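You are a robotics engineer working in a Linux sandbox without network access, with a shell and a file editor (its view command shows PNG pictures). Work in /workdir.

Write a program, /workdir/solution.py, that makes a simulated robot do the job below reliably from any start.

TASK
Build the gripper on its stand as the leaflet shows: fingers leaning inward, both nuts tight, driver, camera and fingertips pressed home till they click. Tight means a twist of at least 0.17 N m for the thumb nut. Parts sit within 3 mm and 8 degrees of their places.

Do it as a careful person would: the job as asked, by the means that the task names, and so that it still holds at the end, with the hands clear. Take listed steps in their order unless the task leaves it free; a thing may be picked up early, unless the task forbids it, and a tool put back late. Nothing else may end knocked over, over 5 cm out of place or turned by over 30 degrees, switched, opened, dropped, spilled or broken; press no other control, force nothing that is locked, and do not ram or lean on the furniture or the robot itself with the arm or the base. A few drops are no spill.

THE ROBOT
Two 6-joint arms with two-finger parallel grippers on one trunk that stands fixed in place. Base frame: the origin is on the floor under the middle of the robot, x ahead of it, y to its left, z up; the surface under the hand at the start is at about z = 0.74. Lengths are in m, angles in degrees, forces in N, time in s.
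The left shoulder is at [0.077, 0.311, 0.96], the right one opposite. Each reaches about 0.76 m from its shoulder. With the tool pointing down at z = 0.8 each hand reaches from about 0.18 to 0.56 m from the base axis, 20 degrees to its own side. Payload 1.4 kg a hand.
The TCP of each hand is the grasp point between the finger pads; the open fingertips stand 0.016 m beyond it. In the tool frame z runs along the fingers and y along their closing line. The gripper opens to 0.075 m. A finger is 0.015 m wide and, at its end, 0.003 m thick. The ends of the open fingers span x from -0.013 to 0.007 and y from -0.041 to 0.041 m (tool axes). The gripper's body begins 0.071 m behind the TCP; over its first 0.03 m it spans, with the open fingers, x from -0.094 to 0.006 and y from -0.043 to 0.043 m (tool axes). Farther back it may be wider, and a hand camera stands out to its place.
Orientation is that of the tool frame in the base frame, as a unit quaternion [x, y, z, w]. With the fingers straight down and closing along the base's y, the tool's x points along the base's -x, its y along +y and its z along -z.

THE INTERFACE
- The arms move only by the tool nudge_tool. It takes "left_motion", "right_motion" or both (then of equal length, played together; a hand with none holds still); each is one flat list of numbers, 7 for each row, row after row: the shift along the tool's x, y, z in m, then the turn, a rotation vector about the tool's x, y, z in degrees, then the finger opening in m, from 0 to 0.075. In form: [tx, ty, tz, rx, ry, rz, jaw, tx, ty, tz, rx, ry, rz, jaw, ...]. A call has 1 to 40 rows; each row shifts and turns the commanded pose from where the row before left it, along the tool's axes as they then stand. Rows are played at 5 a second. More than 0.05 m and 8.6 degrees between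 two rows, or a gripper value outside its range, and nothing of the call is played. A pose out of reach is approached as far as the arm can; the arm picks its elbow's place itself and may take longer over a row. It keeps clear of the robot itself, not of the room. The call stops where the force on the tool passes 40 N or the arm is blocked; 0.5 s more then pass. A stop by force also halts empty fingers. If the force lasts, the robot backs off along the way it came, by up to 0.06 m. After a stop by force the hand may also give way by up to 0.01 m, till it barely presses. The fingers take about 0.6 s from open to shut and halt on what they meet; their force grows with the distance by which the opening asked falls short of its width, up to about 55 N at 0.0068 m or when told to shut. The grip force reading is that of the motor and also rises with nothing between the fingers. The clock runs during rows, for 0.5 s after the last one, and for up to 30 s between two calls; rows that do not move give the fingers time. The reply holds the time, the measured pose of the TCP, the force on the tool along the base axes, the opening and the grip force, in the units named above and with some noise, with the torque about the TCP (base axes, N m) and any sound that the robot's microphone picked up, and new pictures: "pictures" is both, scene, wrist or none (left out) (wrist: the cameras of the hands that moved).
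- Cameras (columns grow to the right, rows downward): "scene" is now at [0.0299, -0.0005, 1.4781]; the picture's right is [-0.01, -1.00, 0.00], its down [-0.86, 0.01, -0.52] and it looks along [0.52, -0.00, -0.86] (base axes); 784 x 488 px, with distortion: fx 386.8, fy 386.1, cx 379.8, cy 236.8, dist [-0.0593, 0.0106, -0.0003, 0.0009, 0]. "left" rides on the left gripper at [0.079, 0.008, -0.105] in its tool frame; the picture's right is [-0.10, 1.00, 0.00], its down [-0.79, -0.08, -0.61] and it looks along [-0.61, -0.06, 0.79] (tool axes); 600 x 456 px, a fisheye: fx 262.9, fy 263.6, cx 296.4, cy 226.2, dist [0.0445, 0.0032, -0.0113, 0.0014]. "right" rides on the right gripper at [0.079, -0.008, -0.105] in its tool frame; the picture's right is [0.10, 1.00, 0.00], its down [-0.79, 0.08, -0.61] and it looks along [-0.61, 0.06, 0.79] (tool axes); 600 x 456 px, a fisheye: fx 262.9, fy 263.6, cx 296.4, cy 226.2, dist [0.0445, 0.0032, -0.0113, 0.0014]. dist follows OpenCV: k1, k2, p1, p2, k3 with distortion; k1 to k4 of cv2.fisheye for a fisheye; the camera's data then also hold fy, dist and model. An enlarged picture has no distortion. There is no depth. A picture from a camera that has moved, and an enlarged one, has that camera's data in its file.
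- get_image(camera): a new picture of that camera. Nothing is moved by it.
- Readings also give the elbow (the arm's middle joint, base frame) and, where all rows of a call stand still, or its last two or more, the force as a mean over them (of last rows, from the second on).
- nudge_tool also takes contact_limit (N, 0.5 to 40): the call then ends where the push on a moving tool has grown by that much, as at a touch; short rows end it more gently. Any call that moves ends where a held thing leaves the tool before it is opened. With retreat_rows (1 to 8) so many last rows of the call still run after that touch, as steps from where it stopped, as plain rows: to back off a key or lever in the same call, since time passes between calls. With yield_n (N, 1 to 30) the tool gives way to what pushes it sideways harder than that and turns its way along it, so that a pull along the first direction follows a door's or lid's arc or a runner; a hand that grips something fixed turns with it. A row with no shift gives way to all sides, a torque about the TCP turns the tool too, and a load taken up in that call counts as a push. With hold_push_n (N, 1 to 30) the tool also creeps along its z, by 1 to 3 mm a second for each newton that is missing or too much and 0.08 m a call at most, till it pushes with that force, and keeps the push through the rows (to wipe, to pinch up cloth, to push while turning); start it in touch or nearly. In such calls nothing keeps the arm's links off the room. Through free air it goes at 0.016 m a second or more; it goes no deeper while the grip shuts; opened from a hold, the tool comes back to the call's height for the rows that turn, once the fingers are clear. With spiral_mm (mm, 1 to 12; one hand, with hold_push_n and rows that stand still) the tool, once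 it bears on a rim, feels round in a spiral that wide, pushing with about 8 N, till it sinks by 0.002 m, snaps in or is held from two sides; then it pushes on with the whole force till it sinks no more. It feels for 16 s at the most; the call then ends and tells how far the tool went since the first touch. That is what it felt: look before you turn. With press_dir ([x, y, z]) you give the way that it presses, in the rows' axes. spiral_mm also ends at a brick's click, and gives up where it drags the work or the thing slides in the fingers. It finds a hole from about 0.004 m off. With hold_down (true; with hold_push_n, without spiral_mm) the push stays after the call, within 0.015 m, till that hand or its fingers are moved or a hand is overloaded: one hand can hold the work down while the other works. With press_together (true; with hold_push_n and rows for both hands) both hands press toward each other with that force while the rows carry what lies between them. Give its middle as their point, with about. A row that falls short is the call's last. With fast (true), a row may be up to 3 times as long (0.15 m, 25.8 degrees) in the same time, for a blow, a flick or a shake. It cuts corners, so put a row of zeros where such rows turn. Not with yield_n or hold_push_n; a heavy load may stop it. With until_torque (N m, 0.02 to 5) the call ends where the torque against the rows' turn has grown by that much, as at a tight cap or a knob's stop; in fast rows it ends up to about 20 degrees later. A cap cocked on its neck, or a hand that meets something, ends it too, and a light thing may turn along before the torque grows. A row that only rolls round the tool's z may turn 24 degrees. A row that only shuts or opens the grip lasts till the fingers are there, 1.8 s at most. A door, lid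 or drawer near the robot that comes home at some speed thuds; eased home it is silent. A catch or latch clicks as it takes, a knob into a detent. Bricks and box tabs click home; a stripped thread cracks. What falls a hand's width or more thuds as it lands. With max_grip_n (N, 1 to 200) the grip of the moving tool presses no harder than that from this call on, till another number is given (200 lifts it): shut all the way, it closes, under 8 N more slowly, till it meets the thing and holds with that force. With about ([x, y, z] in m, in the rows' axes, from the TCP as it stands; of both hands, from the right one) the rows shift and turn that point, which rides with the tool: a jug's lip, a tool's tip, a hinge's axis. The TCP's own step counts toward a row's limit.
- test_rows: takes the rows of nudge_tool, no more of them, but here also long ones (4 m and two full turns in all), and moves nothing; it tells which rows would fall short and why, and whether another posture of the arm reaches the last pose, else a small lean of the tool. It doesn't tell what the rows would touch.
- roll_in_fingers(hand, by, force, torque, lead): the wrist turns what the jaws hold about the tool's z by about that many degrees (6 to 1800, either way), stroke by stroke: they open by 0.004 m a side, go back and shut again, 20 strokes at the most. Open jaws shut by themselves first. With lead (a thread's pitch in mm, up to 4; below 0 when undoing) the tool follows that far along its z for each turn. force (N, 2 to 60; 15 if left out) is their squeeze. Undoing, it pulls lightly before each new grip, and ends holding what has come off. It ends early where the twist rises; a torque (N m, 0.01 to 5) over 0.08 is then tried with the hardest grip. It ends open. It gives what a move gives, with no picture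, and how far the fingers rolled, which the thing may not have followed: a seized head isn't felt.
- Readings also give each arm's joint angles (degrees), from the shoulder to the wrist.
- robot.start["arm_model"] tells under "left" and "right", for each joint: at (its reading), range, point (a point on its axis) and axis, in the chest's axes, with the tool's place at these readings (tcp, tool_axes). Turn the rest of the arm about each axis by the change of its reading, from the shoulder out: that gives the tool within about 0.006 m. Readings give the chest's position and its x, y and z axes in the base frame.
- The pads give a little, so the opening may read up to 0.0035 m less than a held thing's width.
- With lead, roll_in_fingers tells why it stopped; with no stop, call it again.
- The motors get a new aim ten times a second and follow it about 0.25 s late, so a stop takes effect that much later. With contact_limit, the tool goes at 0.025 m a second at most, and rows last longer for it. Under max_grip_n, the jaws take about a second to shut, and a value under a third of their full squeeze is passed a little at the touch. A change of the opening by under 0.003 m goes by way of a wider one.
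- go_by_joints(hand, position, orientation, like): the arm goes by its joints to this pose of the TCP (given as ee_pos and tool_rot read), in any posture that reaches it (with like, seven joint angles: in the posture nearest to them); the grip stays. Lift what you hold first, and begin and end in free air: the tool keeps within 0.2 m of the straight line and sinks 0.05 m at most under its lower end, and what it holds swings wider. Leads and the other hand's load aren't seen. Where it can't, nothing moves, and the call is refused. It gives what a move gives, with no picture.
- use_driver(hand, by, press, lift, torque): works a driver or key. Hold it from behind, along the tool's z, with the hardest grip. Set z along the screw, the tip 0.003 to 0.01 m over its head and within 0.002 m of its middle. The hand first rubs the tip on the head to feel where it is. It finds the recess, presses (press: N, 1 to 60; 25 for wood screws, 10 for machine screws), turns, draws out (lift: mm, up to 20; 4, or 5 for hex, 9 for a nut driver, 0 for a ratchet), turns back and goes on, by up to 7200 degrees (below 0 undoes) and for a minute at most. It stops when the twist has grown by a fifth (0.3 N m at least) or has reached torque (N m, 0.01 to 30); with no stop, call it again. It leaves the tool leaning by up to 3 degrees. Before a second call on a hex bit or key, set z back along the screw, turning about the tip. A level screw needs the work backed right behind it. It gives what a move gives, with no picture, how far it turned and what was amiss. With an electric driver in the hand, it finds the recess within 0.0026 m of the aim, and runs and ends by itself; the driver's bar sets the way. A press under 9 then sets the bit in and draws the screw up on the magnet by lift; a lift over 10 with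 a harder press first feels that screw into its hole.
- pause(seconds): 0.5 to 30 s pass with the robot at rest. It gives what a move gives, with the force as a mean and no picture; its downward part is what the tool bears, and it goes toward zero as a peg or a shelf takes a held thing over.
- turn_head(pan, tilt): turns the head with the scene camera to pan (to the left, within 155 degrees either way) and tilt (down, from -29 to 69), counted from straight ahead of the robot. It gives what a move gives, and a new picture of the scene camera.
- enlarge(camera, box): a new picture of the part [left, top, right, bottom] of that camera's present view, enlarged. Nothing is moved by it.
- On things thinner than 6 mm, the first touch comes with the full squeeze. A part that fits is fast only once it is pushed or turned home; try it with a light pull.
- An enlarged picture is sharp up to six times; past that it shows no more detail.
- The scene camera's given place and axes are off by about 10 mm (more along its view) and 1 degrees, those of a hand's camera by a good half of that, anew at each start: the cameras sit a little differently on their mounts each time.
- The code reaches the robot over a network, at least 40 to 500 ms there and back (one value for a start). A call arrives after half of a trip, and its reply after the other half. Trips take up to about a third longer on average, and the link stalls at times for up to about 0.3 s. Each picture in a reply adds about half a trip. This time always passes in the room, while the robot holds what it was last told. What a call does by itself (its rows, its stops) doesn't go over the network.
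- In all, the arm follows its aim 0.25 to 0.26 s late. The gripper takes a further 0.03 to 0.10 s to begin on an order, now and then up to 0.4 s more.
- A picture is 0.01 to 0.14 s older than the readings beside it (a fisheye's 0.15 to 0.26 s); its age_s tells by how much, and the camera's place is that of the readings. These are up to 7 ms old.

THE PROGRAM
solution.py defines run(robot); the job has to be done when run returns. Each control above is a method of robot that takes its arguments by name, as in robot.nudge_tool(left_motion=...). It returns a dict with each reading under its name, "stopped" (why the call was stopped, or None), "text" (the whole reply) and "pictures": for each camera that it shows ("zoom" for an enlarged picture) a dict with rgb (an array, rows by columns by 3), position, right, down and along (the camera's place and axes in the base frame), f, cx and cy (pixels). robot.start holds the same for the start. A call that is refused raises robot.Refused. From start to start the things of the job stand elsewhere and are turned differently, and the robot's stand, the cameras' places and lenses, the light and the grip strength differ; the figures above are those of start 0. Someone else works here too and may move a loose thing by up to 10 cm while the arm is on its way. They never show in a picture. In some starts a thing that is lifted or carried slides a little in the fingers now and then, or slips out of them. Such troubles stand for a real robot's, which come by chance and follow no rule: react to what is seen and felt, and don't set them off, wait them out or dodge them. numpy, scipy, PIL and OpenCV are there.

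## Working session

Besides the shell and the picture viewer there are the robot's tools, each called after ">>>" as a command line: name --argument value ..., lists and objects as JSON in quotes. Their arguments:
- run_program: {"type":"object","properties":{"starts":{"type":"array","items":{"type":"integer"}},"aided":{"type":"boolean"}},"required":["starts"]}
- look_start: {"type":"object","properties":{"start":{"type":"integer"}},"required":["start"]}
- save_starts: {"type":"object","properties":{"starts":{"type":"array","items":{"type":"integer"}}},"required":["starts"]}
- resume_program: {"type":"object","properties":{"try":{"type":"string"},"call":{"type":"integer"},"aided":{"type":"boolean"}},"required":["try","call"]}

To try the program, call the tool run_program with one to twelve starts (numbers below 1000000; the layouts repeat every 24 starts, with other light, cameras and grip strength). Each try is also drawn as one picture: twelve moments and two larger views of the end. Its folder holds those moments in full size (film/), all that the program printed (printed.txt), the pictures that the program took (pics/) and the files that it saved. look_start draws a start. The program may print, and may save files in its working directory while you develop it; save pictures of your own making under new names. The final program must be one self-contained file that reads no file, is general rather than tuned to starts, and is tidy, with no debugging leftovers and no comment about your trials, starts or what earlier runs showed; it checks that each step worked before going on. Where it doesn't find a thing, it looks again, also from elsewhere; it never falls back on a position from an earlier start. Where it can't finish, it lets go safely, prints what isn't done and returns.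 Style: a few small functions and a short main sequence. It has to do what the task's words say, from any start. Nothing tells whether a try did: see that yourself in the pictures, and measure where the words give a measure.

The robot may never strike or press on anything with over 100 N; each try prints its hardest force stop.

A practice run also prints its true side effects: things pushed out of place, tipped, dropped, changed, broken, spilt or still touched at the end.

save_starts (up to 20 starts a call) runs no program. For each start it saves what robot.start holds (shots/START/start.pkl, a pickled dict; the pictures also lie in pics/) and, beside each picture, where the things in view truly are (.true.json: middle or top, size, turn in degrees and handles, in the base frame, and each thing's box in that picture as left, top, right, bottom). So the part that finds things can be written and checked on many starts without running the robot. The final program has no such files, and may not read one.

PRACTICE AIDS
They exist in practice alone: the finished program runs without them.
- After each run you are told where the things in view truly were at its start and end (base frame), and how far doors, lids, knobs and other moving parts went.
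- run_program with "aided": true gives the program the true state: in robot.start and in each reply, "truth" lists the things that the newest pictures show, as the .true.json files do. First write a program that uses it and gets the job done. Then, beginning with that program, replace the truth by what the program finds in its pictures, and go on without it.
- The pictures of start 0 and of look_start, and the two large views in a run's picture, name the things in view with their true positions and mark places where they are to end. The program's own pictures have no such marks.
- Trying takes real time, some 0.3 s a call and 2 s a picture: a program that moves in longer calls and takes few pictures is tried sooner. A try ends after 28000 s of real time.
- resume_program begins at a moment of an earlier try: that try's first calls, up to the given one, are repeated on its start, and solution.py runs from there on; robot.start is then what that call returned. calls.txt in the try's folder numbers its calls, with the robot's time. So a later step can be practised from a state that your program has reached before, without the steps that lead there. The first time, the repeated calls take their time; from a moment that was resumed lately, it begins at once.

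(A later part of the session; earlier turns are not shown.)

```bash
cd /workdir && cat src/f_arm.py src/g_plan.py
```

```text
# ---------------------------------------------------------------- one arm, and how far its readings are off

OPEN = 0.075
MOUNT = {"left": pose((0.079, 0.008, -0.105), rot(np.radians((-28.43, -31.39, 91.75)))),
         "right": pose((0.079, -0.008, -0.105), rot(np.radians((-30.58, -27.70, 81.06))))}

# How far off things may be: each joint, the bench's place and turn, and the tool's place and turn in one posture.
ARM_DOUBT = np.r_[[2.2 * DEG] * 6, 0.015, 0.015, 0.008, np.radians((0.4, 0.4, 0.8)), [1.3 * MM] * 3, [0.22 * DEG] * 3]
LOCAL = np.arange(18) >= 12
# A joint that has turned this far in one direction trails its command by a steady amount.
PLAY = np.radians((0.5, 0.9, 1.0, 1.5, 1.6, 1.6))


class Trouble(Exception):
    """A step did not work."""


def twist(frame):
    return np.r_[frame[:3, 3], rotvec(frame)]


class Arm:
    """Moves one arm. Poses named reading or command are the motors'; all others are true ones."""

    def __init__(self, robot, hand):
        self.robot, self.hand = robot, hand
        self.error, self.doubt = np.zeros(len(ARM_DOUBT)), np.diag(ARM_DOUBT ** 2)
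        self.mount, self.mount_quality = MOUNT[hand], 0.3
        self.held, self.hold, self.hold_doubt = None, None, None
        self.base, self.lag, self.run_in = np.zeros(3), np.zeros(6), PLAY
        self.joints = joints_of(robot.start, hand)
        self.take(robot.start)
        self.command, self.jaw, self.anchored = self.reading, min(self.width, OPEN), False

    def take(self, reply):
        joints = joints_of(reply, self.hand)
        kept = np.exp(-norm(joints - self.joints) * LOCAL)
        self.error = self.error * kept
        self.doubt = self.doubt * np.outer(kept, kept) + np.diag((1 - kept ** 2) * ARM_DOUBT ** 2)
        self.reply, self.joints, self.width = reply, joints, reply[self.hand + "_width"]
        self.reading = pose(reply[self.hand + "_ee_pos"], Rotation.from_quat(reply[self.hand + "_tool_rot"]).as_matrix())
        return reply

    def truly(self, joints, error=None):
        """Where the tool is at these joint readings."""
        error = self.error if error is None else error
        tool = pose(error[6:9], rot(error[9:12])) @ links(self.hand, joints + error[:6])[-1]
        return pose(tool[:3, 3] + error[12:15], rot(error[15:]) @ tool[:3, :3])

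    def solve(self, tools):
        """The joint readings that bring the tool to these poses, and the room that the joints have left."""
        plain = pose(matrix=rot(-self.error[15:])) @ tools
        plain[..., :3, 3] = tools[..., :3, 3] - self.error[12:15]
        joints, room = solve_joints(self.hand, inv(pose(self.error[6:9], rot(self.error[9:12]))) @ plain, self.error[:6])
        return joints, np.minimum(room, solve_joints(self.hand, pose(-self.base) @ tools)[1])

    def bend(self, joints):
        """How far the elbow is from straight, as it is read or as it truly is."""
        true = solve_joints(self.hand, pose(-self.base) @ self.truly(joints))[0]
        return max(min(joints[2], true[2]) - JOINT_LOW[2], 10 * DEG)

    def blur(self, joints):
        """How far off the tool may be at these joint readings."""
        here = self.truly(joints)[:3, 3]
        slopes = np.array([self.truly(joints, self.error + step)[:3, 3] - here for step in np.eye(18) * 1e-5]) * 1e5
        return np.sqrt(np.trace(slopes.T @ self.doubt @ slopes))

    def tool_with(self, error):
        return self.truly(self.joints, error) @ inv(links(self.hand, self.joints)[-1]) @ self.reading

    @property
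    def tool(self):
        return self.tool_with(self.error)

    @property
    def camera(self):
        return self.tool @ self.mount

    @property
    def goal(self):
        """The true pose that the present command stands for."""
        return self.truly(solve_joints(self.hand, self.command)[0])

    def camera_slopes(self):
        back = inv(self.camera)
        return np.column_stack([twist(back @ self.tool_with(self.error + step) @ self.mount) * 1e5
                                for step in np.eye(len(self.error)) * 1e-5])

    def camera_doubt(self):
        """A root of the doubt in the camera's pose for a new picture."""
        self.doubt = self.doubt + np.diag(0.3 * LOCAL * ARM_DOUBT ** 2)
        slopes = self.camera_slopes()
        return np.linalg.cholesky(slopes @ self.doubt @ slopes.T)

    def learn(self, camera, spread):
        """Takes in where a picture showed the camera to be."""
        slopes = self.camera_slopes()
        before = slopes @ self.doubt @ slopes.T
        gain = self.doubt @ slopes.T @ np.linalg.inv(before)
        for _ in range(3):
            self.error = self.error + gain @ twist(inv(self.camera) @ camera)
        self.doubt = self.doubt - gain @ (before - spread) @ gain.T

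    def own_scene(self):
        """The hand and what it holds, as they stand in the way of its camera."""
        tool = inv(self.mount)
        return hand_scene(tool, self.width) + ([(self.held.body, tool @ self.hold, False)] if self.held else [])

    def rows(self, commands):
        """Rows to these commands, rounded as the robot rounds them."""
        rows = []
        for target in commands:
            start, (distance, angle) = self.command, apart(self.command, target)
            count = 1 + int(max(distance / 0.048, angle / 8.4))
            for share in np.arange(1, count + 1) / count:
                step = inv(self.command) @ between(start, target, share)
                shift, turn = step[:3, 3].round(4), np.degrees(rotvec(step)).round(2)
                self.command = self.command @ pose(shift, rot(np.radians(turn)))
                rows.append([*shift, *turn, self.jaw])
        return rows

    def through(self, way):
        return self.rows([links(self.hand, joints)[-1] for joints in way])

    def shift(self, by, stride):
        """Rows that move the tool straight by a vector, none longer than stride."""
        start, count = self.goal, 1 + int(norm(by) / stride)
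        return self.through(self.solve(np.array([shifted(start, by * k / count) for k in range(1, count + 1)]))[0])

    def plan_run_in(self, tool):
        """Chooses how to come in to poses like this: from above, with every joint taking up its play."""
        down = self.solve(tool)[0] - self.solve(shifted(tool, EZ * 8 * MM))[0]
        self.run_in = np.where(down < 0, -1, 1) * np.maximum(abs(down), PLAY)
        self.lag = np.sign(self.run_in) * PLAY / 3

    def come_in(self, tool):
        """Rows that back off and come to rest at a pose, always from the same side."""
        end = self.solve(tool)[0] + self.lag
        return self.through([end - share * self.run_in for share in (1, 1, 0.55, 0.25, 0.08, 0)]) + self.wait(1)

    def correct(self, tool):
        """Takes in how far the joints stopped short of a pose."""
        self.lag = self.lag + self.solve(tool)[0] - self.solve(self.tool)[0]

    def wait(self, count, jaw=None):
        self.jaw = self.jaw if jaw is None else round(float(np.clip(jaw, 0, OPEN)), 4)
        return [[0, 0, 0, 0, 0, 0, self.jaw]] * count

    def play(self, rows, pictures=None, **options):
        """Plays the rows; gives the reason if they were cut short."""
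        for first in range(0, len(rows), 40):
            if pictures and first + 40 >= len(rows):
                options["pictures"] = pictures
            motion = [float(value) for row in rows[first:first + 40] for value in row]
            stopped = self.take(self.robot.nudge_tool(**{self.hand + "_motion": motion}, **options))["stopped"]
            if stopped:
                self.command, self.anchored = self.reading, False
                return stopped
        return None

    def anchor(self):
        """Makes the robot's command the same as ours again. The hand has to be in free air."""
        if not self.anchored:
            try:
                self.take(self.robot.go_by_joints(
                    hand=self.hand, position=self.command[:3, 3].tolist(),
                    orientation=Rotation.from_matrix(self.command[:3, :3]).as_quat().tolist(),
                    like=list(self.reply[self.hand + "_joint angles"])))
                self.anchored = not self.reply["stopped"]
            except self.robot.Refused as refusal:
                note("anchor refused", refusal)  #DEV
                pass


# ---------------------------------------------------------------- choosing grasps and ways

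PAD = np.array([0, 0, 8 * MM])
ROOMY = 0.03
ROUND = range(0, 360, 15)
ACROSS_X, ACROSS_Y = (90, 270), (0, 180)

# Where the pads may take each part: point (mm), ways to face, width (mm), and a cost for the poorer ones.
GRIPS = {
    "driver": [((0, y, z), ACROSS_X, 16, abs(y) / 8 + (z - 20) / 5) for y in (0, 12, -12) for z in (20, 25)]
              + [((0, 0, z), ACROSS_Y, 40, (z - 20) / 5) for z in (20, 25)],
    "motor": [((0, 0, z), ROUND, 32, (z - 28) / 8) for z in (28, 36)],
    "channel": [((x, 0, 11), ACROSS_Y, 55.7, (x / 20) ** 2) for x in (0, 18, -18, 36, -36, 60, -60)],
    "pinion": [((0, 0, 19), range(0, 360, 12), 13.1, 0)],
    "slider": [((0, 0, 23), ACROSS_X, 12, 0), ((0, 0, 23), ACROSS_Y, 16, 0.5)],
    "cover": [((x, 0, 9), ACROSS_Y, 56, (x / 20) ** 2) for x in (0, 18, -18, 36, -36, 60, -60)],
    "nut": [((0, 0, 12.5), ROUND, 23.7, 0)],
    "finger": [((-2, 0, 32), ACROSS_Y, 21.2, 0), ((-6, 0, 42), ACROSS_Y, 20.6, 0.5), ((-12, 0, 63.5), ACROSS_X, 8, 1.5)],
    "fingertip": [((0, 0, 14), ACROSS_X, 15, 0), ((0, 0, 14), ACROSS_Y, 21, 0)],
    "camera": [((0, 0, 20), ACROSS_X, 44, 0)] + [((x, 0, 20), ACROSS_Y, 22, abs(x) / 8) for x in (0, 12, -12)],
}


class Grasp:
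    """A pose of the tool in a part's frame."""

    def __init__(self, point, yaw, pitch, width, cost):
        self.point, self.pitch, self.width, self.cost = np.multiply(point, MM), pitch, width * MM, cost
        self.tool = flat(*self.point, yaw) @ pose(matrix=rot(EY * np.radians(180 - pitch))) @ pose(-PAD)


GRASPS = {kind: [Grasp(point, yaw, pitch, width, cost) for point, yaws, width, cost in grips for yaw in yaws
                 for pitch in (-20, -10, 0, 10, 18, 25, 32, 39, 45, 50, 55, 60)] for kind, grips in GRIPS.items()}


def clearance(arm, tool, opening, things, joints=None, load=None):
    """The least gap between the arm and the things, the robot's own platform and, but for the fingers, the table."""
    movers = [(body, frame, 0.0 if body in JAWS else 0.004) for body, frame, _ in hand_scene(tool, opening)]
    movers += [(LENS, tool, 0.002)] + ([(load[0], tool @ load[1], 0.0)] if load else [])
    elbow, wrist, hub = (frame[:3, 3] for frame in links(arm.hand, arm.solve(tool)[0] if joints is None else joints)[2:5])
    bones = np.vstack([np.linspace(elbow, wrist, 7), hub])
    gap = min([ROOMY] + [apply(frame, body.corners)[:, 2].min() - TABLE_Z for body, frame, spare in movers if spare])
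    for other, there, shy in [(t.body, t.frame, 0.0) for t in things] + [(PLATFORM, pose(arm.base), 0.012)]:
        back, middle = inv(there), apply(there, other.middle)
        gap = other.gap(apply(back, bones), gap + 0.05) - 0.05
        for body, frame, spare in movers:
            if norm(apply(frame, body.middle) - middle) < body.radius + other.radius + gap:
                gap = other.gap(apply(back @ frame, body.probes), gap + spare + shy)
                gap = body.gap(apply(inv(frame) @ there, other.probes), gap) - spare - shy
    return gap


def strain(arm, tools, rise):
    """A cost for working at these poses and that far above them: infinite out of reach."""
    above = tools.copy()
    above[..., 2, 3] += rise
    room = np.minimum(arm.solve(tools)[1], arm.solve(above)[1] + 1)
    lean = np.degrees(np.arccos(np.clip(-0.985 * tools[..., 2, 2] - 0.174 * tools[..., 2, 0], -1, 1)))
    return np.where(room > 3, (lean / 25) ** 2 + (np.maximum(12 - room, 0) / 4) ** 2, np.inf)


class Site:
    """The poses in which a part may lie at one end of a move, with the cost of each grasp there."""

    def __init__(self, arms, grasps, frames, things, spare, rise, weight=1.0):
        self.arms, self.grasps, self.frames, self.things = arms, grasps, np.array(frames), things
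        self.spare, self.rise, self.checked = spare, rise, set()
        self.tools = self.frames[None] @ np.array([grasp.tool for grasp in grasps])[:, None]
        self.cost = weight * (np.array([strain(arm, self.tools, rise) for arm in arms])
                              + np.array([grasp.cost for grasp in grasps])[:, None] / 2)

    def check(self, *choice):
        """Adds the cost of a tight spot to one choice (arm, grasp, frame); false if that had not been done yet."""
        if choice in self.checked:
            return True
        self.checked.add(choice)
        opening = min(self.grasps[choice[1]].width + self.spare, OPEN)
        gap = ROOMY
        for rise in (0, self.rise / 2, self.rise):
            if gap > MM:
                gap = min(gap, clearance(self.arms[choice[0]], shifted(self.tools[choice[1:]], EZ * rise),
                                         opening, self.things))
        self.cost[choice] += (max(6 * MM - gap, 0) / (2.5 * MM)) ** 2 if gap > MM else np.inf
        return False


class Move:
    def __init__(self, site, choice, cost):
        self.arm, self.grasp, self.frame = site.arms[choice[0]], site.grasps[choice[1]], site.frames[choice[2]]
        self.cost = cost


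def cheapest(costs):
    return tuple(map(int, np.unravel_index(costs.argmin(), costs.shape)))


def direct_move(source, target):
    """The best way to take a part from the one pose of source to one of target, or None."""
    while True:
        total = source.cost + target.cost
        choice = cheapest(total)
        if np.isinf(total[choice]):
            return None
        if source.check(*choice[:2], 0) and target.check(*choice):
            return Move(target, choice, total[choice])


def relay_move(source, relay, target):
    """The first half of the best way with a stop on the mat, or None."""
    for _ in range(400):
        there, onward = source.cost + relay.cost, relay.cost + target.cost.min(2, keepdims=True)
        total = there.min((0, 1)) + onward.min((0, 1))
        stop = int(total.argmin())
        if np.isinf(total[stop]):
            break
        first, second = cheapest(there[..., stop]), cheapest(onward[..., stop])
        if all([source.check(*first, 0), target.check(*second, *cheapest(target.cost[second])),
                relay.check(*first, stop), relay.check(*second, stop)]):
            return Move(relay, (*first, stop), total[stop])
    return None


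def raised(arm, joints, height, outward=0.0):
    """Joint readings with the tool at least that high, drawn in as far as that takes."""
    tool = arm.truly(joints)
    away = unit((tool[:3, 3] - ARM_BASE[arm.hand]) * (1, 1, 0))
    tools = np.array([shifted(tool, EZ * max(height - tool[2, 3], 0) + away * (outward - back))
                      for back in np.arange(0, 0.25, 0.005)])
    found, room = arm.solve(tools)
    return found[np.minimum(room, min(5, arm.solve(tool)[1] - 0.5)).argmax()]


def spaced(arm, corners):
    """Joint readings along straight legs between the corners, one row apart: slower at the corners and far out."""
    way, shares = [corners[0]], np.linspace(0, 1, 13)
    for a, b in zip(corners, corners[1:]):
        tools = [links(arm.hand, a + share * (b - a))[-1] for share in shares]
        stretch = np.diff([6 / np.sin(arm.bend(a + share * (b - a)) / 2) for share in shares])
        steps = np.maximum([max(d / 0.036, angle / 7) for d, angle in map(apart, tools, tools[1:])], abs(stretch))
        length = np.r_[0, np.cumsum(steps)]
        if length[-1] > 0.02:
            marks = np.cumsum([0.4] + [1] * int(length[-1] + 0.3) + [0.4])
            way += [a + share * (b - a) for share in np.interp(marks * length[-1] / marks[-1], length, shares)]
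    return way


def gap_at(arm, joints, things):
    """The least gap that the arm and its load leave at these joint readings."""
    tool, load = arm.truly(joints), arm.held and (arm.held.body, arm.hold)
    lowest = apply(tool @ load[1], load[0].corners)[:, 2].min() if load else apply(tool, 2 * PAD)[2]
    return min(clearance(arm, tool, max(arm.width, arm.jaw), things, joints, load), lowest - TABLE_Z)


def find_way(arm, end, things):
    """Joint readings that lead from the present command to those of end, clear of everything."""
    start = solve_joints(arm.hand, arm.command)[0]
    ends = [(arm.truly(joints), gap_at(arm, joints, things)) for joints in (start, end)]

    def spare(joints):
        """By how much the gap exceeds what is wanted; near the ends less is wanted."""
        tool = arm.truly(joints)
        wanted = [gap - 0.4 * abs(gap) - 2 * MM + 0.4 * norm((tool - there)[:2, 3]) + 0.7 * MM * apart(tool, there)[1]
                  for there, gap in ends]
        return gap_at(arm, joints, things) - min(ROOMY - MM, *wanted)

    best = (-np.inf, None)
    for outward in (0, 0.07, -0.08):
        for height in TABLE_Z + np.array([0, 0.1, 0.13, 0.16, 0.19, 0.22, 0.26, 0.3]):
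            way = spaced(arm, [start, raised(arm, start, height, outward), raised(arm, end, height, outward), end])
            least = 0.0
            for joints in way[1:]:
                if least > best[0]:
                    least = min(least, spare(joints))
            if least >= 0:
                return way
            best = max(best, (least, way), key=lambda item: item[0])
    note("tight way", best[0] * 1000)  #DEV
    if best[0] < -0.02:
        raise Trouble("there is no clear way for the arm")
    return best[1]
```

```bash
cd /workdir && cat src/h_bench.py src/i_work.py src/y_dev.py src/z_main.py
```

```text
# ---------------------------------------------------------------- what the robot knows of the bench

KIT = {"channel": 1, "cover": 1, "slider": 2, "camera": 1, "fingertip": 2, "nut": 2, "pinion": 1,
       "finger": 2, "motor": 1, "driver": 1}
PARKED = np.radians((78, 0, 8, 75, 0, 0))
SURE = 0.6


class Bench:
    def __init__(self, robot):
        self.robot, self.arms = robot, [Arm(robot, hand) for hand in HANDS]
        self.lenses = {name: View(picture) for name, picture in robot.start["pictures"].items()}
        self.things, self.stand, self.head_error = [], None, np.eye(4)
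        self.mat = np.zeros(GROUND.shape[:2], bool)

    def missing(self):
        known = [thing.kind for thing in self.things] + [arm.held.kind for arm in self.arms if arm.held]
        return [kind for kind in KIT if known.count(kind) < KIT[kind]]

    def besides(self, thing):
        return [other for other in self.things if other is not thing]

    def zoom(self, name, camera, points, margin):
        """An enlarged picture of these points, with a margin (m) round them."""
        lens, points = self.lenses[name], apply(inv(camera), np.atleast_2d(points))
        pixels, size = lens.project(points), np.array([lens.width, lens.height])
        shape = size / lens.width if name == "scene" else np.ones(2)
        wide = (np.ptp(pixels, axis=0) + 2 * margin * lens.focal / norm(points.mean(0))) / shape
        span = shape * np.clip(wide.max(), lens.width / (6 if name == "scene" else 3.3), (size / shape).min() - 2)
        corner = np.clip((pixels.min(0) + pixels.max(0) - span) / 2, 0, size - span)
        reply = self.robot.enlarge(camera=name, box=[int(value) for value in (*corner, *(corner + span))])
        return View(reply["pictures"]["zoom"])

    def find_stand(self, view):
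        """Finds the stand, and by it the true height and tilt of the head's camera, and the leaflet behind it."""
        for spot in TopView(view, view.told).spots("stand", [])[:5]:
            quality, frame = recognise(view, view.told, "stand", spot, [])
            if quality > 0.4:
                near = self.zoom("scene", view.told, apply(frame, BODY["stand"].corners), 0.015)
                fit = Fit([near], lambda x: [[(BODY["stand"], inv(view.told) @ nudged(frame, x), True)]],
                          [0.02] * 3 + [2 * DEG] * 3, 18, 12)
                note("stand", quality, fit.quality)  #DEV
                if fit.quality > SURE:
                    camera = level(view.told, nudged(frame, fit.x))
                    frame = camera @ inv(view.told) @ nudged(frame, fit.x)
                    self.stand = Thing("stand", flat(*frame[:2, 3], TABLE_Z, yaw_of(frame)))
                    self.things, self.head_error = [self.stand], inv(view.told) @ camera
                    quality, frame = max((recognise(view, camera, "leaflet", apply(frame, (x, 0.28, 0.1)), [])
                                          for x in (-0.1, 0.1)), key=lambda found: found[0])
                    self.things += [Thing("leaflet", frame)] if quality > SURE else []
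                    return

    def search(self, name, view, camera, hiding=()):
        """Looks for the missing parts in one picture, and forgets parts whose places it shows bare."""
        top = TopView(view, camera)
        self.mat |= top.mat
        for thing in [thing for thing in self.things if thing.loose]:
            place = (sample(view.cover(scene_of([thing], camera)), top.pixels) > 0) & top.inside
            if place.sum() > 30 and (np.linalg.norm(top.colour[place], axis=1) < 0.16).mean() > 0.75:
                note("gone", thing.kind)  #DEV
                self.things.remove(thing)
        for kind in self.missing():
            for spot in top.spots(kind, scene_of(self.things, camera) + list(hiding))[:KIT[kind] + 2]:
                if kind in self.missing() and all(norm((t.middle - spot)[:2]) > 0.012 for t in self.things):
                    near = self.zoom(name, camera, spot, 1.2 * BODY[kind].radius + 0.02)
                    quality, frame = recognise(near, camera, kind, spot, scene_of(self.things, camera) + list(hiding))
                    note("search", name, kind, spot * 1000, quality)  #DEV
                    if quality > SURE:
                        self.things.append(Thing(kind, frame))

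    def survey(self, pan=None):
        reply = self.robot.get_image(camera="scene") if pan is None else self.robot.turn_head(pan=pan, tilt=60)
        view = View(reply["pictures"]["scene"])
        if self.stand is None:
            self.find_stand(view)
        elif pan is not None:
            fit = Fit([view], lambda x: [scene_of(self.things, view.told @ nudged(self.head_error, x))],
                      [0.01] * 3 + [0.7 * DEG] * 3, 5, 12)
            self.head_error = nudged(self.head_error, fit.x * (fit.quality > 0.5))
        if self.stand is not None:
            self.search("scene", view, view.told @ self.head_error)

    def find_mount(self, arm, view):
        """Finds how the hand's camera sits, from the outlines of the fingers."""
        def layout(x):
            return [hand_scene(inv(nudged(MOUNT[arm.hand], x)), arm.width, True)]

        scene = layout(np.zeros(6))[0]
        shifts = np.mgrid[-11:12, -11:12, -20:21:2].reshape(3, -1).T * MM
        scores = Trace(view, scene).scores(scene, shifts)
        fit = max((Fit([view], layout, [0.004, 0.004, 0.007] + [0.2 * DEG] * 3, 4, start=(*shifts[k], 0, 0, 0))
                   for k in np.argsort(-scores)[:3]), key=lambda fit: fit.quality)
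        note("mount", arm.hand, fit.x[:3] * 1000, fit.x[3:] / DEG, fit.quality)  #DEV
        if fit.quality > arm.mount_quality:
            arm.mount, arm.mount_quality = nudged(MOUNT[arm.hand], fit.x), fit.quality

    def landmarks(self, arm):
        things = [thing for thing in self.things if thing.kind != "leaflet"]
        things.sort(key=lambda thing: thing.loose * norm(thing.middle - arm.tool[:3, 3] + 0.05 * EZ))
        return things[:sum(not thing.loose for thing in things) + 8]

    def locate(self, arm, view, things=None):
        """Finds where the hand truly is from a picture of its camera; false if the picture does not tell."""
        camera, root, own, things = arm.camera, arm.camera_doubt(), arm.own_scene(), things or self.landmarks(arm)
        blur = view.focal[0] * (norm(root[3:5]) + norm(root[:2]) / 0.25) / 1.5

        def layout(x):
            return [scene_of(things, nudged(camera, root @ x)) + own]

        best = Fit([view], layout, np.ones(6), np.clip(blur, 5, 12), np.clip(2.5 * blur, 8, 50))
        for start in np.random.default_rng(0).normal(size=(14, 6)) * np.linspace(1, 3, 14)[:, None]:
            if best.quality < SURE:
                best = max(best, Fit([view], layout, np.full(6, 2.0), 12, 40, start), key=lambda fit: fit.quality)
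        note_fix(arm, view, layout, best, root, camera)  #DEV
        if best.quality > 0.47:
            arm.learn(nudged(camera, root @ best.x), root @ best.spread @ root.T)
        return best.quality > 0.47

    def look(self, arm, rows):
        """Plays the rows, takes a picture with the hand's camera and finds the hand's place by it."""
        stopped = arm.play(rows + arm.wait(1), "wrist")
        if stopped:
            raise Trouble("the arm was stopped on its way: " + stopped)
        view = View(arm.reply["pictures"][arm.hand])
        if arm.mount_quality < 0.8 and not arm.held:
            self.find_mount(arm, view)
        self.locate(arm, view)
        return view

    def refit(self, arm, view, thing, sweep=0.008):
        """Corrects a thing's place from the hand's picture; gives how well it fits."""
        back, hiding = inv(arm.camera), scene_of(self.besides(thing), arm.camera, False) + arm.own_scene()
        scale = view.focal[0] / norm(apply(back, thing.middle))
        fits = [Fit([view], lambda x: [[(thing.body, back @ slid(thing.frame, x), True)] + hiding],
                    [0.003, 0.003, 0.0002, 4 * DEG], max(4, 0.002 * scale), wide * scale) for wide in (0, sweep)]
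        fit = max(fits, key=lambda fit: fit.quality)
        note("refit", thing.kind, fit.x[:3] * 1000, fit.x[3] / DEG, [f.quality for f in fits])  #DEV
        if fit.quality > 0.5:
            thing.frame = slid(thing.frame, fit.x)
        return fit.quality

    def inspect(self, arm, goal):
        """A close look at the held part and at its place; gives how well the part fits."""
        body, camera, root = arm.held.body, arm.camera, arm.camera_doubt()
        view = self.zoom(arm.hand, camera, np.vstack([apply(frame, body.corners) for frame in (goal, arm.tool @ arm.hold)]),
                         max(0.012, 0.05 - body.radius))
        things, own, back = self.landmarks(arm), arm.own_scene()[:-1], inv(arm.mount)

        def layout(x):
            return [[(body, nudged(back, x[6:], PAD) @ arm.hold, True)] + scene_of(things, nudged(camera, root @ x[:6])) + own]

        def held_quality(fit):
            mine = fit.traces[0].owner == 0
            return fit.agree[0][mine].mean() if fit.quality and mine.sum() > 20 else 0.0

        scale = view.focal[0] / 0.14
        doubt = np.r_[[1] * 6, arm.hold_doubt]
        fit = Fit([view], layout, doubt, 2 * MM * scale)
        note_fix(arm, view, layout, fit, root, camera)  #DEV
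        note("  held", held_quality(fit), fit.x[6:9] * 1000, fit.x[9:] / DEG)  #DEV
        if fit.quality > 0.45:
            arm.learn(nudged(camera, root @ fit.x[:6]), root @ fit.spread[:6, :6] @ root.T)
            arm.hold = nudged(np.eye(4), fit.x[6:], PAD) @ arm.hold
        return held_quality(fit)

    def way_rows(self, arm, joints):
        arm.anchor()
        return arm.through(find_way(arm, joints, self.things)[1:])

    def park(self, arm, swing=PARKED[0]):
        joints = np.r_[swing * np.sign(ARM_BASE[arm.hand][1]), PARKED[1:]]
        if abs(arm.joints - joints).max() > 4 * DEG:
            arm.play(self.way_rows(arm, joints))

    def travel(self, arm, tool):
        """Brings the hand to the first roomy pose above this one, with the other arm out of its way, and looks."""
        for other in self.arms:
            if other is not arm:
                self.park(other)
        joints = arm.solve(tool)[0]
        if arm.blur(joints) > 6 * MM:
            self.look(arm, self.way_rows(arm, raised(arm, joints, max(tool[2, 3] + 0.05, TABLE_Z + 0.17), -0.02)))
        tools = np.array([shifted(tool, EZ * up) for up in np.arange(0, 0.07, 0.01)])
        gaps = [min(gap_at(arm, joints, self.things), 0.012) if room > 2 else -1 for joints, room in zip(*arm.solve(tools))]
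        tool = tools[np.argmax(gaps - 0.02 * tools[:, 2, 3])]
        arm.plan_run_in(tool)
        rows = self.way_rows(arm, arm.solve(tool)[0] + arm.lag - arm.run_in)
        return tool, self.look(arm, rows + arm.come_in(tool))


# ---------------------------------------------------------------- taking and placing parts

HOLD_DOUBT = np.r_[1.5 * MM, 0.4 * MM, 1.5 * MM, 0.6 * DEG, 2.5 * DEG, 0.6 * DEG]


def alike(kind, frame):
    return [frame @ flat(0, 0, 0, yaw) for yaw in range(0, 360, PERIOD[kind] or 15)]


def source_site(bench, thing):
    return Site(bench.arms, GRASPS[thing.kind], [thing.frame], bench.besides(thing), 0.016, 0.045, 0.4)


def relay_site(bench, thing):
    """Free spots on the mat, in all turns."""
    free = cv2.distanceTransform(bench.mat.astype(np.uint8), cv2.DIST_L2, 5) * CELL
    spots = GROUND[::16, ::16][free[::16, ::16] > thing.body.radius + 0.02]
    spots = [spot for spot in spots if 0.26 < spot[0] < 0.52 and norm(spot - bench.stand.frame[:3, 3]) < 0.42
             and all(other.body.gap(apply(inv(other.frame), [spot]), 1) > thing.body.radius + 0.03 for other in bench.things)]
    frames = [flat(*spot, yaw) @ pose(-thing.body.middle * (1, 1, 0))
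              for spot in spots for yaw in range(0, 360 if PERIOD[thing.kind] else 1, 30)]
    return Site(bench.arms, GRASPS[thing.kind], frames, bench.besides(thing), 0.016, 0.045, 0.4)


def choose(bench, kind, goal, entry):
    """The part to take next for a place, its move, and whether that move ends at the place."""
    options = []
    for thing in [thing for thing in bench.things if thing.loose and thing.kind == kind]:
        source = source_site(bench, thing)
        target = Site(bench.arms, GRASPS[kind], alike(kind, goal), bench.besides(thing), 0.006, entry + 0.03)
        move = direct_move(source, target)
        options.append((move.cost if move else np.inf, thing, move, source, target))
    options.sort(key=lambda option: option[0])
    if options and options[0][2]:
        return options[0][1], options[0][2], True
    for _, thing, _, source, target in options:
        move = relay_move(source, relay_site(bench, thing), target)
        if move:
            return thing, move, False
    raise Trouble(f"no {kind} is within reach")


def pick(bench, thing, move):
    arm, grasp = move.arm, move.grasp
    above = thing.body.corners[:, 2].max() - grasp.point[2] + 0.008
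    arm.wait(0, grasp.width + 0.016)
    tool, view = bench.travel(arm, shifted(thing.frame @ grasp.tool, EZ * (above + 0.012)))
    if bench.refit(arm, view, thing) < 0.55 and not (bench.locate(arm, view, [thing]) and bench.refit(arm, view, thing) > 0.55):
        bench.things.remove(thing)
        raise Trouble(f"the {thing.kind} is not where it was")
    arm.correct(tool)
    note_off("pick 0", arm.tool @ inv(grasp.tool), thing.frame, arm)  #DEV
    rows = arm.come_in(shifted(thing.frame @ grasp.tool, EZ * above))
    view = bench.look(arm, rows + arm.shift(-EZ * above, 0.006))
    bench.refit(arm, view, thing)
    note_off("pick 1", arm.tool @ inv(grasp.tool), thing.frame, arm)  #DEV
    arm.play(arm.wait(1, 0.0), max_grip_n=200)
    if abs(arm.width - grasp.width + MM) > 4 * MM:
        arm.play(arm.wait(1, grasp.width + 0.016) + arm.shift(EZ * above, 0.01))
        raise Trouble(f"the grip missed the {thing.kind}")
    off = twist(pose(-PAD) @ inv(arm.tool) @ thing.frame @ grasp.tool @ pose(PAD)) * (1, 0, 1, 0, 1, 0)
    arm.held, arm.hold, arm.hold_doubt = thing, nudged(np.eye(4), off, PAD) @ inv(grasp.tool), HOLD_DOUBT
    bench.things.remove(thing)
    arm.play(arm.shift(EZ * 0.03, 0.012))


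def release(bench, arm, frame):
    thing, arm.held = arm.held, None
    spare = next(spare for spare in (0.014, 0.01, 0.007, 0.005)
                 if spare < 0.006 or clearance(arm, arm.tool, arm.width + spare, bench.things) > 2 * MM)
    thing.frame = frame
    bench.things.append(thing)
    top = apply(frame, thing.body.corners)[:, 2].max()
    arm.play(arm.wait(1, arm.width + spare) + arm.shift(EZ * (top - arm.tool[2, 3] + 0.028), 0.008) + arm.wait(2), "wrist")
    view = View(arm.reply["pictures"][arm.hand])
    bench.locate(arm, view)
    note_seat(bench, arm, thing)  #DEV
    return view


def misfit(arm, goal):
    """How far the held part is off its place sideways, and how high above it."""
    frame = arm.tool @ arm.hold
    turn = wrap(yaw_of(frame) - yaw_of(goal)) * DEG * bool(PERIOD[arm.held.kind])
    return np.hypot(norm((frame - goal)[:2, 3]), 0.8 * turn * arm.held.body.radius), (frame - goal)[2, 3]


def put(bench, arm, goal, entry, clicks):
    def tool(height):
        return shifted(goal, EZ * height) @ inv(arm.hold)

    aim, _ = bench.travel(arm, tool(entry + 0.015))
    bench.inspect(arm, goal)
    note_off("put 0", arm.tool @ arm.hold, goal, arm)  #DEV
    for attempt in range(6):
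        arm.correct(aim)
        aim = tool(entry + 2.5 * MM)
        arm.play(arm.come_in(aim) + arm.wait(1))
        bench.inspect(arm, goal)
        note_off("put 1", arm.tool @ arm.hold, goal, arm)  #DEV
        off, height = misfit(arm, goal)
        if off > (0.5 + 0.15 * attempt) * MM:
            continue
        arm.play(arm.shift(EZ * (entry - 3 * MM - height), 0.001) + arm.wait(1))
        bench.inspect(arm, goal)
        note_off("put 2", arm.tool @ arm.hold, goal, arm)  #DEV
        off, height = misfit(arm, goal)
        if height < entry - 1.5 * MM or not entry:
            break
        aim = tool(height)
    else:
        raise RuntimeError("not in")
    if entry:
        arm.play(arm.shift(-EZ * (height + 2 * MM), 0.003) + arm.wait(1))
        bench.inspect(arm, goal)
        note_off("put 3", arm.tool @ arm.hold, goal, arm)  #DEV
    for press in range(4):
        if "snap" in arm.reply["text"] or not clicks:
            break
        arm.play(arm.shift(-EZ * 3 * MM, 0.002))
        note_off("put 4", arm.tool @ arm.hold, goal, arm)  #DEV
    if press:
        arm.play(arm.shift(EZ * 3 * MM * press, 0.005))
    release(bench, arm, goal)
import pickle, time, sys, traceback
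np.set_printoptions(precision=2,suppress=True,linewidth=250)
DEV={'out':None,'t':0,'fix':[],'n':0,'calls':0,'pics':0,'t0':time.time(),'truth':None}
def note(*a):
    print(f"[{DEV['calls']} {DEV['t']:.0f}s]",' '.join(' '.join((f'{v:.2f}' if isinstance(v,float) else str(np.array(v)) if isinstance(v,list) and v and isinstance(v[0],float) else str(v)).split()) for v in a),file=DEV['out'] or sys.stdout,flush=True)
def note_fix(arm,view,layout,fit,root,camera):
    x=root@fit.x[:6];DEV['n']+=1
    note('fix',DEV['n'],arm.hand,view.model or 'zoom',fit.quality,x[:3]*1000,x[3:]/DEG)
    DEV['fix'].append(dict(hand=arm.hand,q=arm.joints,reading=arm.reading,cmd=arm.command,mount=arm.mount,cam=nudged(camera,x),quality=fit.quality,zoom=view.model!='fisheye',held=arm.held and arm.held.kind,F=arm.reply[arm.hand+'_ft_force'],spread=root@fit.spread[:6,:6]@root.T))
    note_fit(view,layout(fit.x)[0],DEV['n'])
def note_fit(view,scene,name):
    if DEV['out'] is None: return
    tr=Trace(view,scene);im=(255*(view.rgb/255.)**.75).astype(np.uint8)
    if len(tr.owner):
        tr.search(scene,2.5);off,_=tr.match(scene,.8)
        for p,e in zip(tr.origin,off): cv2.circle(im,(int(round(p[0])),int(round(p[1]))),0 if view.model else 1,(0,255,0) if abs(e)<.8 else (255,0,0),-1)
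    cv2.imwrite(f'f{name}.jpg',im[::-1,::-1,::-1],[1,92])
class Spy:
    def __init__(s,robot):
        s.robot,s.start,s.Refused=robot,robot.start,robot.Refused;DEV['out']=open('out.txt','w');DEV['raw']=open('raw.txt','w')
    def __getattr__(s,name):
        def call(**kw):
            r=getattr(s.robot,name)(**kw);DEV['calls']+=1;DEV['t']=r.get('time',DEV['t']);DEV['pics']+=len(r.get('pictures') or ());DEV['truth']=r.get('truth') or DEV['truth']
            extra=[l for l in r['text'].split('\n') if l and not l.startswith(('left_','right_','chest','head','time','right joints','left joints','stops so far'))] if name not in('enlarge','get_image') else []
            extra=[l for l in extra if 'picture' not in l and 'camera' not in l]
            if extra: note('   >>',name,[l[:150] for l in extra])
            print(DEV['calls'],name,{k:(v if 'motion' not in k else len(v)//7) for k,v in kw.items()},r['text'].replace('\n',' | '),file=DEV['raw'],flush=True)
            return r
        return call
def dev_end():
    pickle.dump(DEV['fix'],open('fix.pkl','wb'));note('END pics',DEV['pics'],'real',time.time()-DEV['t0'],'cpu',time.process_time())
def note_off(name,frame,goal,arm):
    a=arm.joints[0];R=rot(EZ*-a)
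    note(name,R@(frame-goal)[:3,3]*1000,R@rotvec(frame@inv(goal))/DEG,'lag',((solve_joints(arm.hand,arm.command)[0]-solve_joints(arm.hand,arm.reading)[0])/DEG).round(1),'b',int(arm.bend(arm.joints)/DEG),'F',np.array(arm.reply[arm.hand+'_ft_force']),'q',DEV['fix'][-1]['quality'])
def note_seat(bench,arm,thing):
    camera,root=arm.camera,arm.camera_doubt()
    view=bench.zoom(arm.hand,camera,apply(thing.frame,thing.body.corners),max(.012,.05-thing.body.radius))
    things=[t for t in bench.landmarks(arm) if t is not thing]
    def layout(x):
        c=nudged(camera,root@x[:6]);return [[(thing.body,inv(c)@nudged(thing.frame,x[6:]),True)]+scene_of(things,c)+arm.own_scene()]
    fit=Fit([view],layout,np.r_[[1]*6,[.002]*3,[2*DEG]*3],2*MM*view.focal[0]/.16)
    note_fix(arm,view,layout,fit,root,camera)
    if fit.quality: note('SEAT',thing.kind,float(fit.agree[0][fit.traces[0].owner==0].mean()),fit.x[6:9]*1000,fit.x[9:]/DEG)


# ---------------------------------------------------------------- the job

# Part, its place on the stand (mm and degrees), the height at which it first meets the others, and whether it clicks.
STEPS = [("driver", (-37, 0, 25.6, 0), 9.3, True), ("motor", (0, 0, 25.6, 0), 12.4, False),
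         ("channel", (0, 0, 70.1, 0), 36, False), ("pinion", (0, 0, 75.2, 0), 15, False),
         ("slider", (35.1, 0, 75.2, 0), 10.6, False), ("slider", (-35.1, 0, 75.2, 180), 10.6, False),
         ("cover", (0, 0, 85.7, 0), 24.4, False),
         ("nut", (66, 0, 93.6, 0), 12.4, False), ("nut", (-66, 0, 93.6, 0), 12.4, False),
         ("finger", (35.1, 0, 93.6, 0), 16.4, False), ("finger", (-35.1, 0, 93.6, 180), 16.4, False),
         ("fingertip", (23.1, 0, 147.6, 0), 13.5, True), ("fingertip", (-23.1, 0, 147.6, 0), 13.5, True),
         ("camera", (0, -46, 44, 0), 9, True)]


def run(robot):
    robot = Spy(robot)  #DEV
    bench = Bench(robot)
    for arm in bench.arms:
        bench.find_mount(arm, bench.lenses[arm.hand])
    bench.survey()
    for arm in bench.arms:
        if bench.stand:
            bench.locate(arm, bench.lenses[arm.hand])
    base = np.mean([(arm.tool - arm.reading)[:3, 3] for arm in bench.arms], 0) * (1, 1, 0)
    note("base", base * 1000, (bench.stand.frame[:3, 3] - base) * 1000)  #DEV
    for arm in bench.arms:
        arm.base = base
        bench.park(arm)
    bench.survey(0)
    note("missing", bench.missing())  #DEV
    try:
        for kind, (x, y, z, yaw), entry, clicks in STEPS[:7]:
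            goal = bench.stand.frame @ flat(x * MM, y * MM, z * MM, yaw)
            for _ in range(3):
                try:
                    thing, move, final = choose(bench, kind, goal, entry * MM)
                    note("=====", kind, final, move.arm.hand, move.grasp.pitch, move.grasp.point * 1000, move.grasp.width * 1000, move.cost)  #DEV
                    pick(bench, thing, move)
                    put(bench, move.arm, move.frame, entry * MM * final, clicks and final)
                    if final:
                        thing.loose = False
                        break
                except Trouble as trouble:
                    note("TROUBLE", trouble)  #DEV
                    for arm in bench.arms:
                        bench.park(arm)
                    bench.survey()
    except Exception:
        note(traceback.format_exc())
    dev_end()  #DEV
```

>>> run_program --starts '[2,3,7,9]' --aided true

```text
start 2: the program ran to its end; ended at 73 s after 46 calls; force stops 0; side effects: gr driver is still touched; picture: runs/016_start2/film.png
truly, at the start (base frame, m): gear motor middle [0.519, 0.202, 0.772], turned 170.0 degrees; guide channel middle [0.311, 0.321, 0.748], turned 92.0 degrees; pinion middle [0.332, -0.038, 0.751], turned 96.0 degrees; slotted cover middle [0.341, -0.331, 0.744], turned -157.0 degrees; toothed slider middle [0.439, 0.163, 0.757], turned -2.0 degrees; gripper finger middle [0.36, -0.162, 0.774], turned -119.0 degrees; toothed slider middle [0.489, 0.426, 0.757], turned 137.0 degrees; gripper finger middle [0.384, -0.458, 0.774], turned 160.0 degrees; motor driver middle [0.568, 0.137, 0.756], turned -145.0 degrees; thumb nut middle [0.383, 0.022, 0.747], turned -120.0 degrees; rubber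 fingertip middle [0.503, -0.23, 0.753], turned 109.0 degrees; thumb nut middle [0.464, -0.186, 0.747], turned -163.0 degrees; rubber fingertip middle [0.491, -0.331, 0.753], turned -54.0 degrees; palm camera middle [0.608, 0.262, 0.754], turned -154.0 degrees
truly, at the end (base frame, m): gear motor middle [0.519, 0.202, 0.772], turned 170.0 degrees; guide channel middle [0.311, 0.321, 0.748], turned 92.0 degrees; pinion middle [0.332, -0.038, 0.751], turned 96.0 degrees; slotted cover middle [0.341, -0.331, 0.744], turned -157.0 degrees; toothed slider middle [0.439, 0.163, 0.757], turned -2.0 degrees; gripper finger middle [0.36, -0.162, 0.774], turned -119.0 degrees; toothed slider middle [0.489, 0.426, 0.757], turned 137.0 degrees; gripper finger middle [0.384, -0.458, 0.774], turned 160.0 degrees; motor driver middle [0.484, 0.037, 0.793], turned -89.0 degrees; thumb nut middle [0.383, 0.022, 0.747], turned -120.0 degrees; rubber fingertip middle [0.503, -0.23, 0.753], turned 109.0 degrees; thumb nut middle [0.464, -0.186, 0.747], turned -163.0 degrees; rubber fingertip middle [0.491, -0.331, 0.753], turned -54.0 degrees; palm camera middle [0.608, 0.262, 0.754], turned -154.0 degrees; leaflet middle [0.718, -0.04, 0.873], turned -92.0 degrees

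start 3: the program ran to its end; ended at 446 s after 178 calls; force stops 0; side effects: none; picture: runs/016_start3/film.png
truly, at the start (base frame, m): gear motor middle [0.606, 0.063, 0.772], turned -32.0 degrees; guide channel middle [0.358, 0.288, 0.748], turned 128.0 degrees; pinion middle [0.588, -0.254, 0.751], turned 10.0 degrees; slotted cover middle [0.314, -0.319, 0.744], turned 70.0 degrees; toothed slider middle [0.483, 0.087, 0.757], turned -76.0 degrees; gripper finger middle [0.412, -0.392, 0.774], turned -149.0 degrees; toothed slider middle [0.49, 0.368, 0.757], turned -171.0 degrees; gripper finger middle [0.404, -0.247, 0.774], turned -37.0 degrees; motor driver middle [0.343, 0.151, 0.756], turned -64.0 degrees; thumb nut middle [0.369, 0.063, 0.747], turned -174.0 degrees; rubber fingertip middle [0.382, -0.063, 0.753], turned 163.0 degrees; thumb nut middle [0.504, -0.343, 0.747], turned 64.0 degrees; rubber fingertip middle [0.347, -0.468, 0.753], turned 94.0 degrees; palm camera middle [0.501, 0.207, 0.754], turned 147.0 degrees
truly, at the end (base frame, m): gear motor middle [0.485, -0.1, 0.798], turned -47.0 degrees; guide channel middle [0.486, -0.1, 0.818], turned 90.0 degrees; pinion middle [0.486, -0.1, 0.826], turned 19.0 degrees; slotted cover middle [0.485, -0.099, 0.83], turned -90.0 degrees; toothed slider middle [0.485, -0.115, 0.833], turned -91.0 degrees; gripper finger middle [0.412, -0.392, 0.774], turned -149.0 degrees; toothed slider middle [0.486, -0.084, 0.833], turned 91.0 degrees; gripper finger middle [0.408, -0.247, 0.774], turned -37.0 degrees; motor driver middle [0.485, -0.063, 0.783], turned -90.0 degrees; thumb nut middle [0.369, 0.063, 0.747], turned -174.0 degrees; rubber fingertip middle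 [0.382, -0.063, 0.753], turned 163.0 degrees; thumb nut middle [0.504, -0.343, 0.747], turned 64.0 degrees; palm camera middle [0.501, 0.207, 0.754], turned 147.0 degrees; leaflet middle [0.75, -0.072, 0.873], turned -92.0 degrees

start 7: the program ran to its end; ended at 236 s after 135 calls; force stops 0; side effects: gr rack0 is still touched; picture: runs/016_start7/film.png
truly, at the start (base frame, m): gear motor middle [0.553, -0.027, 0.772], turned -155.0 degrees; guide channel middle [0.283, 0.405, 0.748], turned -65.0 degrees; pinion middle [0.584, 0.165, 0.751], turned 81.0 degrees; slotted cover middle [0.378, -0.437, 0.744], turned -50.0 degrees; toothed slider middle [0.253, 0.031, 0.757], turned 73.0 degrees; gripper finger middle [0.282, -0.217, 0.774], turned 76.0 degrees; toothed slider middle [0.417, 0.349, 0.757], turned -159.0 degrees; gripper finger middle [0.334, -0.256, 0.774], turned 144.0 degrees; motor driver middle [0.321, 0.155, 0.756], turned -131.0 degrees; thumb nut middle [0.322, 0.023, 0.747], turned -102.0 degrees; rubber fingertip middle [0.236, -0.097, 0.753], turned 76.0 degrees; thumb nut middle [0.415, 0.09, 0.747], turned -67.0 degrees; rubber fingertip middle [0.298, -0.076, 0.753], turned 180.0 degrees; palm camera middle [0.39, 0.142, 0.754], turned -144.0 degrees
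truly, at the end (base frame, m): gear motor middle [0.553, -0.027, 0.772], turned -155.0 degrees; guide channel middle [0.435, -0.05, 0.819], turned 90.0 degrees; pinion middle [0.433, -0.049, 0.827], turned 54.0 degrees; slotted cover middle [0.378, -0.437, 0.744], turned -50.0 degrees; toothed slider middle [0.433, -0.066, 0.843], turned -89.0 degrees; gripper finger middle [0.282, -0.217, 0.774], turned 76.0 degrees; toothed slider middle [0.417, 0.349, 0.757], turned -159.0 degrees; gripper finger middle [0.334, -0.256, 0.774], turned 144.0 degrees; motor driver middle [0.435, -0.013, 0.783], turned 90.0 degrees; thumb nut middle [0.322, 0.023, 0.747], turned -102.0 degrees; rubber fingertip middle [0.236, -0.097, 0.753], turned 76.0 degrees; thumb nut middle [0.415, 0.09, 0.747], turned -67.0 degrees; rubber fingertip middle [0.298, -0.076, 0.753], turned 180.0 degrees; palm camera middle [0.39, 0.142, 0.754], turned -144.0 degrees; leaflet middle [0.715, -0.179, 0.873], turned -85.0 degrees

start 9: the program ran to its end; ended at 106 s after 68 calls; force stops 0; side effects: gr motor is still touched; picture: runs/016_start9/film.png
truly, at the start (base frame, m): gear motor middle [0.564, 0.199, 0.772], turned -116.0 degrees; guide channel middle [0.32, 0.366, 0.748], turned -8.0 degrees; pinion middle [0.599, -0.051, 0.751], turned 91.0 degrees; slotted cover middle [0.416, -0.454, 0.744], turned -73.0 degrees; toothed slider middle [0.323, 0.177, 0.757], turned 158.0 degrees; gripper finger middle [0.525, -0.114, 0.774], turned -61.0 degrees; toothed slider middle [0.323, 0.079, 0.757], turned -88.0 degrees; gripper finger middle [0.285, -0.361, 0.774], turned -146.0 degrees; motor driver middle [0.331, 0.265, 0.756], turned -94.0 degrees; thumb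 nut middle [0.256, -0.204, 0.747], turned -7.0 degrees; rubber fingertip middle [0.372, -0.257, 0.753], turned 99.0 degrees; thumb nut middle [0.394, 0.058, 0.747], turned -1.0 degrees; rubber fingertip middle [0.504, -0.247, 0.753], turned 61.0 degrees; palm camera middle [0.313, -0.116, 0.754], turned -130.0 degrees
truly, at the end (base frame, m): gear motor middle [0.433, -0.098, 0.81], turned -175.0 degrees; guide channel middle [0.32, 0.366, 0.748], turned -8.0 degrees; pinion middle [0.599, -0.051, 0.751], turned 91.0 degrees; slotted cover middle [0.416, -0.454, 0.744], turned -73.0 degrees; toothed slider middle [0.323, 0.177, 0.757], turned 158.0 degrees; gripper finger middle [0.525, -0.114, 0.774], turned -61.0 degrees; toothed slider middle [0.323, 0.079, 0.757], turned -88.0 degrees; gripper finger middle [0.285, -0.361, 0.774], turned -146.0 degrees; motor driver middle [0.435, -0.063, 0.783], turned 90.0 degrees; thumb nut middle [0.256, -0.204, 0.747], turned -7.0 degrees; rubber fingertip middle [0.372, -0.257, 0.753], turned 99.0 degrees; thumb nut middle [0.394, 0.058, 0.747], turned -1.0 degrees; rubber fingertip middle [0.504, -0.247, 0.753], turned 61.0 degrees; palm camera middle [0.313, -0.116, 0.754], turned -130.0 degrees; leaflet middle [0.74, -0.171, 0.873], turned -93.0 degrees
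```

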